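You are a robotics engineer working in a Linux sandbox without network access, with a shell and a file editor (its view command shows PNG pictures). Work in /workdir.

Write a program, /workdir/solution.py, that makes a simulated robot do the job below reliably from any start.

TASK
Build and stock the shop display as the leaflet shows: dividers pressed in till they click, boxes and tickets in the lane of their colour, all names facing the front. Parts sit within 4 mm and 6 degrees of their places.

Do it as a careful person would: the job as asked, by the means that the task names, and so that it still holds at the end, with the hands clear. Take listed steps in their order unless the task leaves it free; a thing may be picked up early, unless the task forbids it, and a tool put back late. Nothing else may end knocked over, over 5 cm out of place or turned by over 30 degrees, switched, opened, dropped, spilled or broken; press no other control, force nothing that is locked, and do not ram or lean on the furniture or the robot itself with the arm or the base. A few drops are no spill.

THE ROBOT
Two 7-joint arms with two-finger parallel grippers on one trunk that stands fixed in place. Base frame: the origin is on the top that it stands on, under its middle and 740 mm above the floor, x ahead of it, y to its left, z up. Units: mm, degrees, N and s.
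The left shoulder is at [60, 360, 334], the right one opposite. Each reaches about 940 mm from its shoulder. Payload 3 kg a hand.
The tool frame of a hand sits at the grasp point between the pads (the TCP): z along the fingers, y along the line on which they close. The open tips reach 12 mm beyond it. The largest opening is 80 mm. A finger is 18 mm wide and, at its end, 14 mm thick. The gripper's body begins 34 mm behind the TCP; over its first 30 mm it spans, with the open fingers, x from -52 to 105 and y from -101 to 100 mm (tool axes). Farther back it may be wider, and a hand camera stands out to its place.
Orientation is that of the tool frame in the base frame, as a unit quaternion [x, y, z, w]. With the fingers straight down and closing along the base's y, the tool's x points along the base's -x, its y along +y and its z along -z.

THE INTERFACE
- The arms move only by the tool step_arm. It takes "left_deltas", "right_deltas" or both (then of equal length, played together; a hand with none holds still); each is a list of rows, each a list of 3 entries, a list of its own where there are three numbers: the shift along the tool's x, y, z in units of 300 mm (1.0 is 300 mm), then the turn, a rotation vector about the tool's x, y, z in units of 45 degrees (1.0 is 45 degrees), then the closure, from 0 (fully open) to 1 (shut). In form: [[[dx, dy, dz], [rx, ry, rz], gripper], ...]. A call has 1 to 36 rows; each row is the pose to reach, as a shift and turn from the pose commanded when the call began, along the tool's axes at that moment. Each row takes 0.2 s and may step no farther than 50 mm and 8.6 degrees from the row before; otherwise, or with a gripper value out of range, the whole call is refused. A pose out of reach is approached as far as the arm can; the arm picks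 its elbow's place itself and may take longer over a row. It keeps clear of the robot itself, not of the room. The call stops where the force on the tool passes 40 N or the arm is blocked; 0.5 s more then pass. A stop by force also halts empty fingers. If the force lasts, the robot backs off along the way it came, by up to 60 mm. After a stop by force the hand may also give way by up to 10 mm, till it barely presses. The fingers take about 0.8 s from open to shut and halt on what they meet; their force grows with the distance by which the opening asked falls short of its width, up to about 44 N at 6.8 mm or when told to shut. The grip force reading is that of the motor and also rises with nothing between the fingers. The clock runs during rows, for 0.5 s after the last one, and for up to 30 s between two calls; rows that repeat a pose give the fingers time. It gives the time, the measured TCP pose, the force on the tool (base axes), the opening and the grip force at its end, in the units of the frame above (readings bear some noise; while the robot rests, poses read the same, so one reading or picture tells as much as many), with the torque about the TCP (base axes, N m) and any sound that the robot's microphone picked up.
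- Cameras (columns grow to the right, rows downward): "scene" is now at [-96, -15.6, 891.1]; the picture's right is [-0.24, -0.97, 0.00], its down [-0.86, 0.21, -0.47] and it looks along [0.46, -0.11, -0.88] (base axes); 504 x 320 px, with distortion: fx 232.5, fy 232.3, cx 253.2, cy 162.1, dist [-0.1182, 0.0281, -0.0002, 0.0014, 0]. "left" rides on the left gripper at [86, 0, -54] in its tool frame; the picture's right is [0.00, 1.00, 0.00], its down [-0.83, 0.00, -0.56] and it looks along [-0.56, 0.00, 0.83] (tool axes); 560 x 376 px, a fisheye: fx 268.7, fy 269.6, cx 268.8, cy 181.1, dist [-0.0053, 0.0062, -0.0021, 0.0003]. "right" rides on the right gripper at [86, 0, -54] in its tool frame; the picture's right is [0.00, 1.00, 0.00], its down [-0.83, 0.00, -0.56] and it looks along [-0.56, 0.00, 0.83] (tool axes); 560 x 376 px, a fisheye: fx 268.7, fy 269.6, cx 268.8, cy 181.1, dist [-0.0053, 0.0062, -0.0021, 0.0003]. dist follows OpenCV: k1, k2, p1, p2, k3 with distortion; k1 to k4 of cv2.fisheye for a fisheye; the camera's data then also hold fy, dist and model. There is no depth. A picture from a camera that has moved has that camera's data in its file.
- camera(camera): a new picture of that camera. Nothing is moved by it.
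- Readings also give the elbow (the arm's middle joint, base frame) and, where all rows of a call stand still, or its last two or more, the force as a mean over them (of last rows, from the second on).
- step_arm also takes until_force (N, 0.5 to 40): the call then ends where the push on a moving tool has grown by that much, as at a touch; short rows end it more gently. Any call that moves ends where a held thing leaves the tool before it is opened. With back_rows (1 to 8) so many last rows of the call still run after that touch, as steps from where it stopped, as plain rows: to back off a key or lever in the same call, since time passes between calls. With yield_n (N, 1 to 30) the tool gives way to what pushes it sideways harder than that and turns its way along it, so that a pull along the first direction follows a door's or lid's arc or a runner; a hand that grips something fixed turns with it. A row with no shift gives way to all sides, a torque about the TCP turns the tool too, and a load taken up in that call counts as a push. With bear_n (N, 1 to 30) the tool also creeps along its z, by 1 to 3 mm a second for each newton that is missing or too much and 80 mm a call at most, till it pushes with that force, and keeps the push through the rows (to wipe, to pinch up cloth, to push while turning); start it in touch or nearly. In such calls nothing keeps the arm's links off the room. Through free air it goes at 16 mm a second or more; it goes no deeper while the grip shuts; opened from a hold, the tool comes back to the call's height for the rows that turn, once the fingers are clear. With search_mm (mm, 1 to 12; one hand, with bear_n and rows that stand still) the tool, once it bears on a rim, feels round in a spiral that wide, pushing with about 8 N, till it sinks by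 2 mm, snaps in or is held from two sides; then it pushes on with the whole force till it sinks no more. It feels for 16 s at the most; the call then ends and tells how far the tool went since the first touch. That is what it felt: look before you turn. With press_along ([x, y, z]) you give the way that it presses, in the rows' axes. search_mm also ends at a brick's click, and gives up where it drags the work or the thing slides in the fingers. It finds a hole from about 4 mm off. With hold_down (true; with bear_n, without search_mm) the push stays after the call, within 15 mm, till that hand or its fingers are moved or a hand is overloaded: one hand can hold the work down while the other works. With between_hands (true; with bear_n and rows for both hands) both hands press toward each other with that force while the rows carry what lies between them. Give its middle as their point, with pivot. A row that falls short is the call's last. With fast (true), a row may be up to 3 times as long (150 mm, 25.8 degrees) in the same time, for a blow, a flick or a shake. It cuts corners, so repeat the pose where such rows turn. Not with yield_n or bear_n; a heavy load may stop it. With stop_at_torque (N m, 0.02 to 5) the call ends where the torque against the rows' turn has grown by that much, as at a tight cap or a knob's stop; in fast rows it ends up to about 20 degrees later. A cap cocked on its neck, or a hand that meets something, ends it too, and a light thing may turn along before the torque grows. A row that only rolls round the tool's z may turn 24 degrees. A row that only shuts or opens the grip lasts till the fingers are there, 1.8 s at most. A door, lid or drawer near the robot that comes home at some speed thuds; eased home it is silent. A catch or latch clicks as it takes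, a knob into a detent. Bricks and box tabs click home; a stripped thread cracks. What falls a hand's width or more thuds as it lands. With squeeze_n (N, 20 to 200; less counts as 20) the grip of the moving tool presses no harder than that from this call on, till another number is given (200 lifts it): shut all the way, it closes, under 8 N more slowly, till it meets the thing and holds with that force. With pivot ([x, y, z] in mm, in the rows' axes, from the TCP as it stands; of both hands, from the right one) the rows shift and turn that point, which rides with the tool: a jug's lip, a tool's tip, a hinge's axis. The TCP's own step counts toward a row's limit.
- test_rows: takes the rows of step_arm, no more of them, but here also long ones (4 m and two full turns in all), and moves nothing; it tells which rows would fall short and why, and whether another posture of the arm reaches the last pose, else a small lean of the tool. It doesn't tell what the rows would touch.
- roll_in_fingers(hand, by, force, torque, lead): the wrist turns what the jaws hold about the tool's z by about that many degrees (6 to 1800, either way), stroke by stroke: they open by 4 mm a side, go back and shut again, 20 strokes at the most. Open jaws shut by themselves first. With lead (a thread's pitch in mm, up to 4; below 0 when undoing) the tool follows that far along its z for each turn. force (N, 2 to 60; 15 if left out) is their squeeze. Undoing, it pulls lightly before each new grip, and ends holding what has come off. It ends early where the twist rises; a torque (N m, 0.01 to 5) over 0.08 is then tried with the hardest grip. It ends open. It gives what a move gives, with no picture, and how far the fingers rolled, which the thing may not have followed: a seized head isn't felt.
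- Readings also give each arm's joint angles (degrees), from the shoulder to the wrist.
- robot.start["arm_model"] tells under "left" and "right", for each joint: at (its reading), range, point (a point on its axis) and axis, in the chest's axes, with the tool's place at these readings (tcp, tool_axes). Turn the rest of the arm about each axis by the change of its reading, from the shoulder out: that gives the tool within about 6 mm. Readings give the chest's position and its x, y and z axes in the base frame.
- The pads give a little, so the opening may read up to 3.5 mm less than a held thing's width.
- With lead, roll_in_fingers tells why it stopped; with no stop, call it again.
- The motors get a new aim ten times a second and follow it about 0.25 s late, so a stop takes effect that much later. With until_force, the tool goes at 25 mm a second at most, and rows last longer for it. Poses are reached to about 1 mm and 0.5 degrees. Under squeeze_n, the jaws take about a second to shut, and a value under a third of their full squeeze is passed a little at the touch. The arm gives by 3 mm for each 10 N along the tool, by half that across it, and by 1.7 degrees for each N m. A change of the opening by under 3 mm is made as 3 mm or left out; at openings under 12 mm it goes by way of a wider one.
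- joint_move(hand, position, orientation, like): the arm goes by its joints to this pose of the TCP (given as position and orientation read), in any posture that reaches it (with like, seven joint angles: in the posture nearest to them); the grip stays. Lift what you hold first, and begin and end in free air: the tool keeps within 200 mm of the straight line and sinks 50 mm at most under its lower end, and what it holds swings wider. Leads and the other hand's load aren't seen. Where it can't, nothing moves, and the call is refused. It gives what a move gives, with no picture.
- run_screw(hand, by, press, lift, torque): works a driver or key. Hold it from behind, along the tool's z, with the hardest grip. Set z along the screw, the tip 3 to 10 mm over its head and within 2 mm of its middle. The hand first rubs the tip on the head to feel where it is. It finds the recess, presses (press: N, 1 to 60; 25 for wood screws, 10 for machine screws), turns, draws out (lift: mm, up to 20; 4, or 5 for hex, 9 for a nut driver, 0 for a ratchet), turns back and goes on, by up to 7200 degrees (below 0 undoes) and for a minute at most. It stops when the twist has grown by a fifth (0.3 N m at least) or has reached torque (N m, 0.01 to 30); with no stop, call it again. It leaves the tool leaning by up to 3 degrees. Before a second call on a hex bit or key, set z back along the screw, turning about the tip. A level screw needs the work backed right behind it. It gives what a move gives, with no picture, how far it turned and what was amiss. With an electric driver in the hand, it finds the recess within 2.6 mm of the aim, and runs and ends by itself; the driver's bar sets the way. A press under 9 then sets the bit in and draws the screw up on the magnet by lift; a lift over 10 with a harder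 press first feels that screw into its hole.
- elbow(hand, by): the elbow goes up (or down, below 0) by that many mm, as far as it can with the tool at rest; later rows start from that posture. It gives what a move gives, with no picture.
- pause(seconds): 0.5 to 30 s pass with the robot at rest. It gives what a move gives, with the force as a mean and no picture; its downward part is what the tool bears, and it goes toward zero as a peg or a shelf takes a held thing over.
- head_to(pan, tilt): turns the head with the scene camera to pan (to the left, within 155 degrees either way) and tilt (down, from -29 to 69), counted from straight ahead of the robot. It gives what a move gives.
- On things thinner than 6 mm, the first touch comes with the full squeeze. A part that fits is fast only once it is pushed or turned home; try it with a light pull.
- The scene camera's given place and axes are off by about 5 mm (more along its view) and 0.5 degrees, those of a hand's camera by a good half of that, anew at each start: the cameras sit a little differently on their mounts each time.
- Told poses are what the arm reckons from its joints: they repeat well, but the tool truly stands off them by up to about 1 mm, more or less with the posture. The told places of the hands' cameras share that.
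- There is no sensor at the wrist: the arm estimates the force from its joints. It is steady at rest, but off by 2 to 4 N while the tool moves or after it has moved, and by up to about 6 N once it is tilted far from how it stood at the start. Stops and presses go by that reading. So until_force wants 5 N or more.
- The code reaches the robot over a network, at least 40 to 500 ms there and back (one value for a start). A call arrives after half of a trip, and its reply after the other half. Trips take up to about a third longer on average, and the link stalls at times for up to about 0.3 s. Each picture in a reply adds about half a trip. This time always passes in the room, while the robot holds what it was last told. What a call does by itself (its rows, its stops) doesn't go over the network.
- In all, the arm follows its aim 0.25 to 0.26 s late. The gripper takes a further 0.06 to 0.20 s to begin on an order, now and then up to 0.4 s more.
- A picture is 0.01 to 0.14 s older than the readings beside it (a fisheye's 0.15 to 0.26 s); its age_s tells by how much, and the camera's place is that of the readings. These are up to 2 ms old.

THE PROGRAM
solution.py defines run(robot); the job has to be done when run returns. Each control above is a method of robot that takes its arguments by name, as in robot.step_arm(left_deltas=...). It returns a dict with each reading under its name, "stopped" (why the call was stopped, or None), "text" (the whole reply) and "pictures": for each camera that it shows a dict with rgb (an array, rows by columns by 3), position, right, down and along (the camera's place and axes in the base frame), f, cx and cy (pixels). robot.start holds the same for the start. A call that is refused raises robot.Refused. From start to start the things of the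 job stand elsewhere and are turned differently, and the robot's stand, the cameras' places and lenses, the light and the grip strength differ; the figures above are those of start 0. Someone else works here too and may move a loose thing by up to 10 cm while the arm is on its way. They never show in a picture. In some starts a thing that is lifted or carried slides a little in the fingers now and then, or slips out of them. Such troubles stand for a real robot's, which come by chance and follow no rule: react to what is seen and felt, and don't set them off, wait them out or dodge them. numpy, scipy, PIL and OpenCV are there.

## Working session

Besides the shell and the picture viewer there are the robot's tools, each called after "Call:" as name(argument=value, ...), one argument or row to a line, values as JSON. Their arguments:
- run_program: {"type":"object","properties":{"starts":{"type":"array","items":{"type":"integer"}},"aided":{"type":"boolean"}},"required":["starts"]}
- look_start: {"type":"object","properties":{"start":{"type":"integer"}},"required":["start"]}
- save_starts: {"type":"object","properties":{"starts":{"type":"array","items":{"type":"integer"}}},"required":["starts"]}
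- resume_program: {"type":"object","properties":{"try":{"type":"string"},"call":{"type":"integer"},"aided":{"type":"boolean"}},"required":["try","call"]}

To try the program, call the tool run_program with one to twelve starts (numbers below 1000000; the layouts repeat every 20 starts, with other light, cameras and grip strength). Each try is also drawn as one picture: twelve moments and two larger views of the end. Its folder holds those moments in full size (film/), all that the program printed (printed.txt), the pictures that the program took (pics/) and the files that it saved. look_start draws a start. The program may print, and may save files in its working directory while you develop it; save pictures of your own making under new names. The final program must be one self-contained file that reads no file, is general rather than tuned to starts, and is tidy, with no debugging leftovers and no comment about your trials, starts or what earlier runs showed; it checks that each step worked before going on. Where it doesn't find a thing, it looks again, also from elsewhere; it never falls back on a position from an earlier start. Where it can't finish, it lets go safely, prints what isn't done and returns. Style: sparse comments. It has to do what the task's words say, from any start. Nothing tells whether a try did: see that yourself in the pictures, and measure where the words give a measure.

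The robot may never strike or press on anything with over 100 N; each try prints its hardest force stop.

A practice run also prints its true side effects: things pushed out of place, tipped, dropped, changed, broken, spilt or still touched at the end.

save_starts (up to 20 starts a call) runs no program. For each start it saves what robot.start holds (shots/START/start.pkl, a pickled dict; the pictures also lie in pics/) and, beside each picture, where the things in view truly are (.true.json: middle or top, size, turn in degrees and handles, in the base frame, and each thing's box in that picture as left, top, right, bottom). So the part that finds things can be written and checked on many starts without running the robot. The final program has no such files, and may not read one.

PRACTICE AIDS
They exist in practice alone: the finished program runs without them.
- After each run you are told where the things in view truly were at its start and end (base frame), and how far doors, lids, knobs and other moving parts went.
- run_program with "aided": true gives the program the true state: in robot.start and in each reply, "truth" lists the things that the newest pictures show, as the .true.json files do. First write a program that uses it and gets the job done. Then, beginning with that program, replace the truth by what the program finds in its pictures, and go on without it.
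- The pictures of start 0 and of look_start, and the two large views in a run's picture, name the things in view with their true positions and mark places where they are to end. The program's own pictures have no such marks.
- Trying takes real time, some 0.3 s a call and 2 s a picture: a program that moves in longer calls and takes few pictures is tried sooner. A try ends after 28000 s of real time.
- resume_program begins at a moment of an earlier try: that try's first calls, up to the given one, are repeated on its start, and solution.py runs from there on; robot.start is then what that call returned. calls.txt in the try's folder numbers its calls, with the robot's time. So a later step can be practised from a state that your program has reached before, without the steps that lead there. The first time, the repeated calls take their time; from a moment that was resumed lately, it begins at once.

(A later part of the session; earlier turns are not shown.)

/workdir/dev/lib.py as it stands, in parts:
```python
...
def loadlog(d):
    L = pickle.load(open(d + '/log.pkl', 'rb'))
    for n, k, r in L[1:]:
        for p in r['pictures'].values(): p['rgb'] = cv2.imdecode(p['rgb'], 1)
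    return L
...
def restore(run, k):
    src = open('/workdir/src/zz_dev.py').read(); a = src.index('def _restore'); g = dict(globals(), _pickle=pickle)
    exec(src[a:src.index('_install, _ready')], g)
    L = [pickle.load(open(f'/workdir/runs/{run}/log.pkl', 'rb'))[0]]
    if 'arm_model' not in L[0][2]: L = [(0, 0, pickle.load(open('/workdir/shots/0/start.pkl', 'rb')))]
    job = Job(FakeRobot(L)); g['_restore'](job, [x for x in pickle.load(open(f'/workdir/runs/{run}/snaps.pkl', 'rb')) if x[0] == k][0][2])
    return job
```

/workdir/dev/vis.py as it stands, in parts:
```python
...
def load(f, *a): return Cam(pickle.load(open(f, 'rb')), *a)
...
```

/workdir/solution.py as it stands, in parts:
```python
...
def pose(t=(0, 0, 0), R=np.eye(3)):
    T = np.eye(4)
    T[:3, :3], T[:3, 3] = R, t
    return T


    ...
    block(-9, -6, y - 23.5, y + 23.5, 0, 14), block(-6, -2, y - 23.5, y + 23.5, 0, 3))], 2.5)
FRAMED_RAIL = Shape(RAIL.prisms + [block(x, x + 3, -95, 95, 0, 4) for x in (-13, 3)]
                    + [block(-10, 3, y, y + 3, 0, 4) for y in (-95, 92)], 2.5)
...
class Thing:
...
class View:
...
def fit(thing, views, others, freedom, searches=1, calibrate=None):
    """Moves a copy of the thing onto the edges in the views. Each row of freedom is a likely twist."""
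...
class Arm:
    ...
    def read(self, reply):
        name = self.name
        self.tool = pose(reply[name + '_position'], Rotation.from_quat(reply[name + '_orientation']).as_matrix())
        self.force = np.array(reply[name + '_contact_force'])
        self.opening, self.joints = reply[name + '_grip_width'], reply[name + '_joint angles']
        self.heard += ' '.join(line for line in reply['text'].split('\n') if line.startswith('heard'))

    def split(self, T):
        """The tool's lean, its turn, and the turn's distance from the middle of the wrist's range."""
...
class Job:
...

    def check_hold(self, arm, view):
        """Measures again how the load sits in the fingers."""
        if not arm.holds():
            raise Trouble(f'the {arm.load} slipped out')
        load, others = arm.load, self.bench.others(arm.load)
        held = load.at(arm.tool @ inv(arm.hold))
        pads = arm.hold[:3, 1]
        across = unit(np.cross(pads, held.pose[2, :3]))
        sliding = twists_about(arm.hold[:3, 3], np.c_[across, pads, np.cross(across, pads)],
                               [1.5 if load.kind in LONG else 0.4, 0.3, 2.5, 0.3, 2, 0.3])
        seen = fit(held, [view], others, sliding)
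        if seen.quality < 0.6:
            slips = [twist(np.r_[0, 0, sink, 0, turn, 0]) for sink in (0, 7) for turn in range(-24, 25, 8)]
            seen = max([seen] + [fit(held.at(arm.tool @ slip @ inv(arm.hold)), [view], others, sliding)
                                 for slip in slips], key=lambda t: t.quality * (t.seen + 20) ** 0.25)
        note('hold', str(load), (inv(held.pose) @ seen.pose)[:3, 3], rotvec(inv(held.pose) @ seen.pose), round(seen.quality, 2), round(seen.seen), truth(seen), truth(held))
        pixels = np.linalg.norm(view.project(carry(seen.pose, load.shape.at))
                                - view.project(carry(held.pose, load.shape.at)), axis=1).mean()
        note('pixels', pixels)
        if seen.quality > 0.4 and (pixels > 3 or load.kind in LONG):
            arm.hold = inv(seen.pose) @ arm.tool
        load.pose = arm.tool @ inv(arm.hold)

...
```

View /workdir/runs/024_start26/film.png

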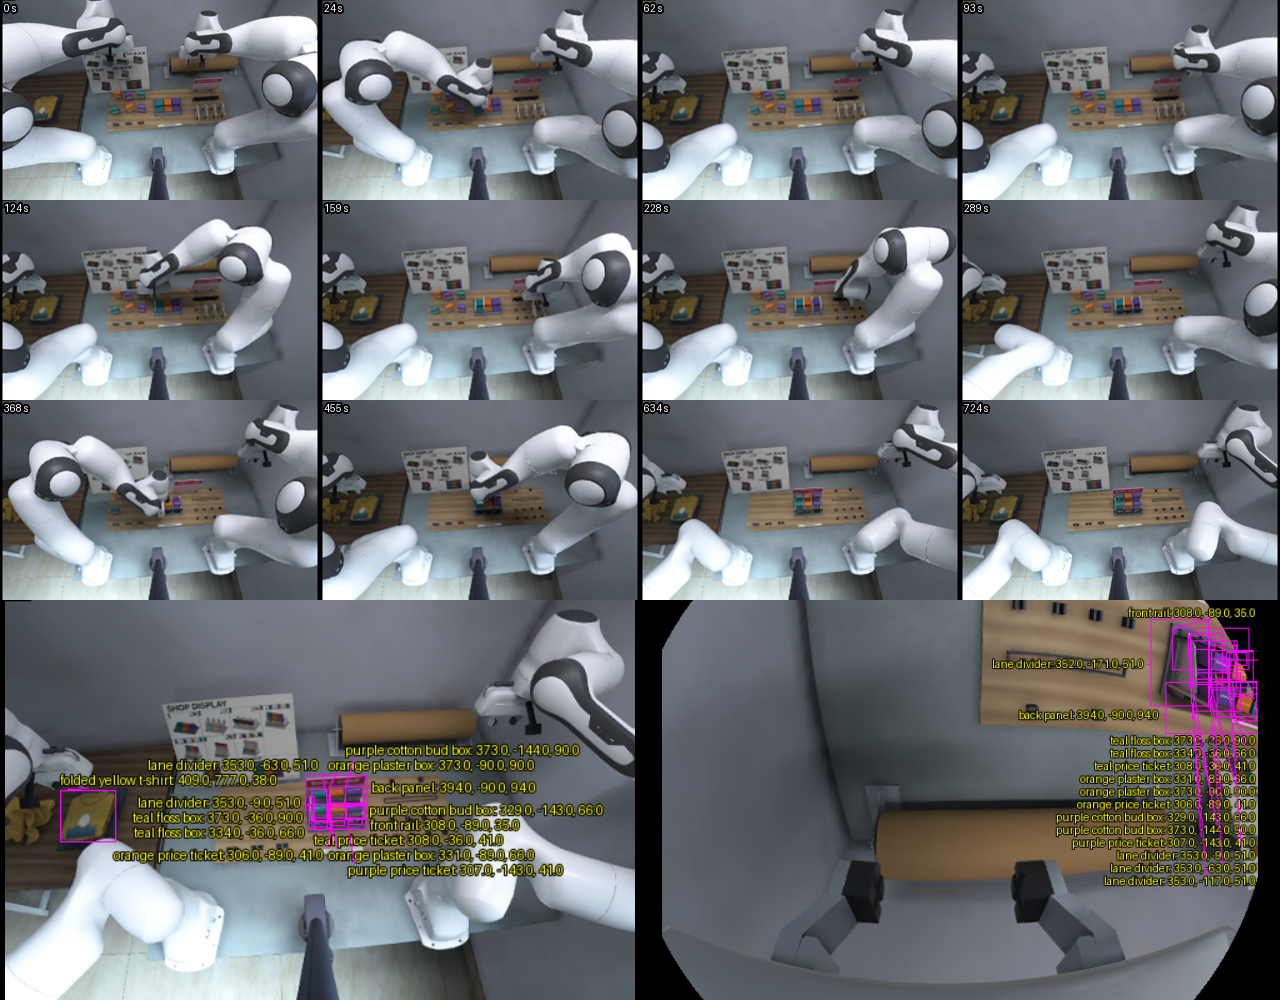

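```bash
cd /workdir
f() { grep -v -E '^\S+ (base|pixels|press|WIDE|ELBOW)' runs/024_start$1/notes.txt | sed -n "/STEP $2 /,/STEP $3 /p" | cut -c1-200; }
f 31 4 5; f 29 4 5; f 26 13 14; python - <<'P'
import pickle
L=pickle.load(open('/workdir/runs/024_start26/log.pkl','rb')); last=None
for i,(n,k,r) in enumerate(L):
    for t in r.get('truth',[]):
        if t['name'].startswith('teal floss') and t['centre'][2]==66 and t['centre']!=last: last=t['centre']; print(i,last)
P
```

```text
[124] STEP 4 ('rail', 'rail')
[133] front rail 0.1648942443108491 0.8627568512897749 [-0.76 -0.09 -0.06] <err [-1.3 -0.6 -0.5] yaw -0 tilt 0>
[138] pick rail right [  0. -54.  33.] [-2. 30.  7.] moved [ 1.39  0.16 -0.1 ] [-0.46 -0.08  0.01] 0.28 394 <err [ 0.1 -0.5 -0.6] yaw -0 tilt 0>
[138] TROUBLE the rail is not where it was
[148] stock [('panel', array([ 461., -410.,   84.]), 0, 0.72, 0.67), ('rail', array([ 336., -267.,   25.]), -83, 0.77, 0.42)]
[153] pick rail right [  0. -54.  33.] [-3. 30.  7.] moved [-0.02  4.28 -0.07] [0.33 0.04 0.07] 0.71 163 <err [-0.8  3.5 -1.2] yaw 0 tilt 0>
[155] pick rail right [  0. -54.  33.] [-2. 30.  7.] moved [ 1.88  0.95 -0.02] [-0.01  0.   -0.08] 0.6 155 <err [ 1.1  4.5 -1.2] yaw -0 tilt 0>
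[161] hold rail [-0.56  1.54 -0.55] [ 0.85 -0.15 -0.03] 0.79 54 <err [ 2.3  2.4 -1.3] yaw -0 tilt 1> <err [ 1.5  1.3 -0.7] yaw -0 tilt 1>
[163] lower rail True 11.9 [-2.1 -0.7  0.7] 
[164] lower rail True 10.7 [-0.9  0.2 -0.6] 
[166] hold rail [ 0.29 -0.32  0.19] [-0.08 -0.07 -0.07] 0.69 53 <err [2.8 2.8 1.2] yaw -0 tilt 4> <err [2.9 3.2 1.1] yaw -0 tilt 4>
[168] lower rail True 10.4 [-1.5 -0.6  2.1] 
[169] lower rail True 10.3 [-1.9 -0.3  1.2] 
[171] hold rail [-0.1  -5.97 -7.2 ] [-7.46 -0.06 -0.05] 0.82 65 <err [ 0.3  1.2 -5.8] yaw -0 tilt 5> <err [3.6 2.9 1.6] yaw -0 tilt 5>
[173] lower rail True 11.5 [-0.9 -0.5  1. ] 
[174] lower rail True 10.6 [-1.8 -1.1  0.7] 
[176] hold rail [ 0.24 -0.52  0.31] [ 0.28 -0.12 -0.03] 0.85 66 <err [ 1.2  0.5 -2.5] yaw -0 tilt 1> <err [ 1.6  1.  -2.8] yaw -0 tilt 1>
[178] lower rail True 9.6 [-1.8 -1.7 -1.5] 
[179] lower rail True 8.7 [-0.2 -1.8  0.1] 
[181] hold rail [ 0.13 -1.84 -1.71] [-3.04 -0.13 -0.04] 0.81 77 <err [ 1.5  1.3 -1.6] yaw -0 tilt 5> <err [2.2 1.9 0.1] yaw -0 tilt 5>
[183] lower rail True 10.3 [-1.8 -0.6  2.1] 
[184] lower rail True 10.0 [-0.7 -0.6  0.2] 
[186] hold rail [-0.32 -2.   -1.84] [-3.05 -0.01  0.02] 0.85 81 <err [ 0.7  0.3 -2.8] yaw -0 tilt 4> <err [ 1.8  0.6 -0.9] yaw -0 tilt 4>
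[188] lower rail False 14.0 [-0.5 -1.1 -1. ] 
[189] lower rail False 14.0 [-0.6 -1.  -1. ] 
[190] TROUBLE the right arm fell short
[194] hold rail [0.61 0.09 1.14] [ 0.26 -0.08  0.12] 0.87 78 <err [ 1.3  0.5 -1.3] yaw 0 tilt 1> <err [ 1.3  1.  -2.4] yaw 0 tilt 1>
[196] lower rail True -1.2 [-0.8 -0.3  1. ] 
[209] stock [('panel', array([ 461., -410.,   84.]), 0, 0.72, 0.67), ('rail', array([ 338., -262.,   25.]), -83, 0.77, 0.42)]
[215] pick rail right [  0. -54.  33.] [-1. 15.  7.] moved [-0.11  0.86  0.03] [-0.1  -0.02  0.02] 0.31 188 <err [ 0.   0.3 -1.2] yaw -0 tilt 0>
[215] TROUBLE the rail is not where it was
[225] stock [('panel', array([ 461., -410.,   84.]), 0, 0.72, 0.67), ('rail', array([ 338., -262.,   25.]), -83, 0.8, 0.39)]
[225] GAVE UP 4 the rail is not where it was
[225] STEP 5 ('box', 'purple')
[114] STEP 4 ('rail', 'rail')
[117] pick panel right [  0. -10. 145.] [-3. -3. 90.] moved [-0.33 -1.42 -0.06] [-0.04 -0.14  0.28] 0.85 161 <err [ 0.2 -1.8  2. ] yaw 1 tilt 4>
[122] slide caught 0 [ 464.9 -250.3  157. ]
[124] slide caught 2 [ 467.4 -248.5  158.2]
[126] slide caught -2 [ 463.1 -249.5  157. ]
[128] slide caught 4 [ 468.5 -249.2  157.7]
[130] slide caught -4 [ 461.7 -249.2  157.4]
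[132] slide caught 0 [ 464.8 -249.2  157.7]
[134] slide caught 2 [ 467.2 -248.4  158.1]
[136] slide caught -2 [ 463.  -249.3  157.5]
[138] TROUBLE the panel does not slide
[148] stock [('panel', array([ 463., -239.,   88.]), 1, 0.82, 0.45), ('rail', array([ 389., -261.,   26.]), 0, 0.75, 0.41)]
[151] pick panel right [  0. -10. 145.] [-0. -1. 91.] moved [ 0.01 -2.37 -0.01] [ 0.03  0.02 -0.28] 0.3 119 <err [ 4.4 -2.1  3.3] yaw 0 tilt 5>
[151] TROUBLE the panel is not where it was
[163] stock [('rail', array([ 389., -261.,   26.]), 0, 0.75, 0.41), ('panel', array([ 459., -239.,   87.]), 0, 0.85, 0.68)]
[166] pick panel right [  0. -10. 145.] [-4. -4. 90.] moved [ 0.36 -0.61  0.05] [-0.   -0.35  0.  ] 0.94 163 <err [-0.1 -1.   1.7] yaw 0 tilt 5>
[171] slide caught 0 [ 464.9 -248.   156.9]
[173] slide caught 2 [ 466.2 -192.3  157.8]
[182] pick rail right [ 0.  -9.  36.5] [-0. -0. 90.] moved [0.33 1.5  0.14] [-0.01  0.37  0.09] 0.8 539 <err [-0.3  0.3 -0.2] yaw 0 tilt 0>
[188] hold rail [ 0.06 -1.04  0.8 ] [-0.04 -0.18  0.27] 0.85 123 <err [-0.2 -0.2  0.2] yaw 1 tilt 1> <err [-0.2  0.8 -0.6] yaw 0 tilt 1>
[190] lower rail True -0.4 [-1.7  0.5  0.9] 
[193] confirm rail [ 0.15 -2.06 -0.05] [-0.01 -0.34 -0.32] 0.76 200 <err [ 0.6 -2.4  1.2] yaw -0 tilt 0> <err [ 0.5 -0.3  1.2] yaw 0 tilt 0>
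[193] STEP 5 ('box', 'purple')
[282] STEP 13 ('ticket', 'teal')
[289] pick teal ticket right [-4.4   0.   43.64] [ -0. -14.  -1.] moved [-0.23 -0.52 -0.4 ] [ 0.04 -0.62 -0.2 ] 0.93 62 <err [0.4 0.5 0.3] yaw -1 tilt 0>
[296] hold teal ticket [-9.7  -0.13  2.3 ] [-0.07 18.12  0.01] 0.74 76 <err [-3.6  0.1  1.8] yaw -0 tilt 1> <err [0.2 0.2 0.4] yaw -0 tilt 1>
[300] lower ticket True 7.2 [-0.2  1.1 -1.1] 
[302] hold teal ticket [ 2.64 -0.03  5.5 ] [-0.03 -3.04 -0.  ] 0.74 68 <err [-3.7 -0.7  5.1] yaw -0 tilt 25> <err [-4.9 -0.7 -0.4] yaw -0 tilt 25>
[306] lower ticket True 12.4 [-1.6  0.4  4.2] 
[308] hold teal ticket [ 6.46  0.02 -1.57] [-0.06 -5.49  0.03] 0.76 70 <err [1.2 0.3 4. ] yaw -0 tilt 24> <err [-3.5  0.3  5.4] yaw -0 tilt 24>
[312] lower ticket False 0.4 [-2.  -0.2 -0.3] 
[315] confirm teal ticket [2.66 0.36 0.12] [-0.03  2.1  -0.41] 0.61 70 <err [2.1 0.8 0.2] yaw -0 tilt 0> <err [-0.5  0.4  0.1] yaw -0 tilt 0>
[315] STEP 14 ('ticket', 'purple')
198 [331.0, -36.0, 66.0]
299 [333.0, -36.0, 66.0]
300 [334.0, -36.0, 66.0]
```

```bash
mkdir -p /workdir/dev/data && cd /workdir && cat > dev/replay.py <<'P'
# replay.py RUN : replays a run offline and stores the inputs of its fits in dev/data/RUN.pkl
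import sys,os,pickle,cv2,numpy as np
run=sys.argv[1]; d=f'/workdir/runs/{run}'
L=pickle.load(open(d+'/log.pkl','rb'))
os.makedirs('/tmp/rp'+run,exist_ok=True); os.chdir('/tmp/rp'+run)
G={'__name__':'sol'}; exec(compile(open(d+'/solution.py').read(),'sol','exec'),G)
class R:
    class Refused(Exception): pass
    start=L[0][2]; i=0
    def __getattr__(s,n):
        def f(**k):
            s.i+=1
            if s.i>=len(L): raise SystemExit
            m,_,r=L[s.i]
            if m!=n: print('diverged',s.i,m,n); raise SystemExit
            if 'refused' in r: raise s.Refused(r['refused'])
            r=dict(r); r['pictures']={c:dict(p,rgb=cv2.imdecode(p['rgb'],1)) for c,p in r['pictures'].items()}
            for p in r['pictures'].values(): p['call']=s.i
            return r
        return f
robot=R(); out=[]; fit=G['fit']; init=G['View'].__init__
def vinit(s,p,arm=None): init(s,p,arm); s.call=p.get('call'); s.state=arm and dict(name=arm.name,tool=arm.tool,opening=arm.opening)
G['View'].__init__=vinit
T=lambda t:(t.kind,t.pose.copy(),t.colour,t.shape is G['FRAMED_RAIL'])
def spy(thing,views,others,*a,**k):
    who=sys._getframe(1).f_code.co_name; v=views[0]
    if who in('pick','check_hold','confirm','sight','is_gone') and not any(o['who']==who and o['call']==robot.i and o['thing'][2]==thing.colour for o in out[-8:]):
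        out.append(dict(who=who,call=robot.i,thing=T(thing),others=[T(o) for o in others],hold=None if v.arm.hold is None else v.arm.hold.copy(),
            views=[(v.call,dict(v.state,mount_error=v.arm.mount_error,wood=v.arm.wood)) for v in views]))
    return fit(thing,views,others,*a,**k)
G['fit']=spy
try: G['run'](robot)
except Exception as e: print('ended',repr(e)[:80])
pickle.dump(out,open(f'/workdir/dev/data/{run}.pkl','wb')); print(run,len(out),robot.i,len(L))
P
cat >> dev/lib.py <<'P'
from types import SimpleNamespace
def cases(who, runs=None):
    for f in sorted(glob.glob('/workdir/dev/data/*.pkl')):
        run = f.split('/')[-1][:-4]
        if runs and not any(r in run for r in runs): continue
        L = pickle.load(open(f'/workdir/runs/{run}/log.pkl', 'rb'))
        for c in pickle.load(open(f, 'rb')):
            if c['who'] != who: continue
            mk = lambda t: Thing(t[0], t[1], t[2], FRAMED_RAIL if t[3] else None)
            def view(call, st):
                p = dict(L[call][2]['pictures'][st['name']]); p['rgb'] = cv2.imdecode(p['rgb'], 1); return View(p, SimpleNamespace(**st))
            th = mk(c['thing']); tr = [x for x in L[c['views'][-1][0]][2].get('truth', []) if x['name'].endswith(th.kind)]
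            tr = min(tr, key=lambda x: np.linalg.norm(th.middle - x['centre'])) if tr else None
            yield SimpleNamespace(run=run, call=c['call'], thing=th, others=[mk(o) for o in c['others']], hold=c['hold'], truth=tr,
                                  get=lambda c=c, view=view: [view(*v) for v in c['views']])
P
time (ls runs | grep -E '^(024|020)' | OMP_NUM_THREADS=1 xargs -P2 -n1 python dev/replay.py 2>&1 | grep -v -E 'trying|GAVE|display')
```

```text
Stopped: stopped in row 5 (right hand): the arm was blocked (forearm on something outside).
Not done: panel, orange ticket, teal ticket, purple ticket
020_start0 88 306 307
Stopped: stopped in row 3 (right hand): the arm was blocked (forearm on something outside).
Not done: orange box, teal box, panel, orange ticket, teal ticket, purple ticket
020_start1 92 340 341
Stopped: no hand can get at it.
Not done: purple box, orange box, teal box, panel, orange ticket, teal ticket, purple ticket
020_start7 71 274 275
ended Trouble('stopped in row 4 (right hand): the arm was blocked (forearm on somethin
024_start23 79 350 351
024_start26 102 385 386
ended Trouble('stopped in row 14 (right hand): the arm was blocked (forearm on somethi
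024_start24 94 373 374
024_start29 94 459 460
024_start31 129 559 560
ended Trouble('stopped in row 13 (right hand): the arm was blocked (forearm on somethi
024_start36 92 331 332
real	3m11.813s
user	6m3.612s
sys	0m4.675s
```

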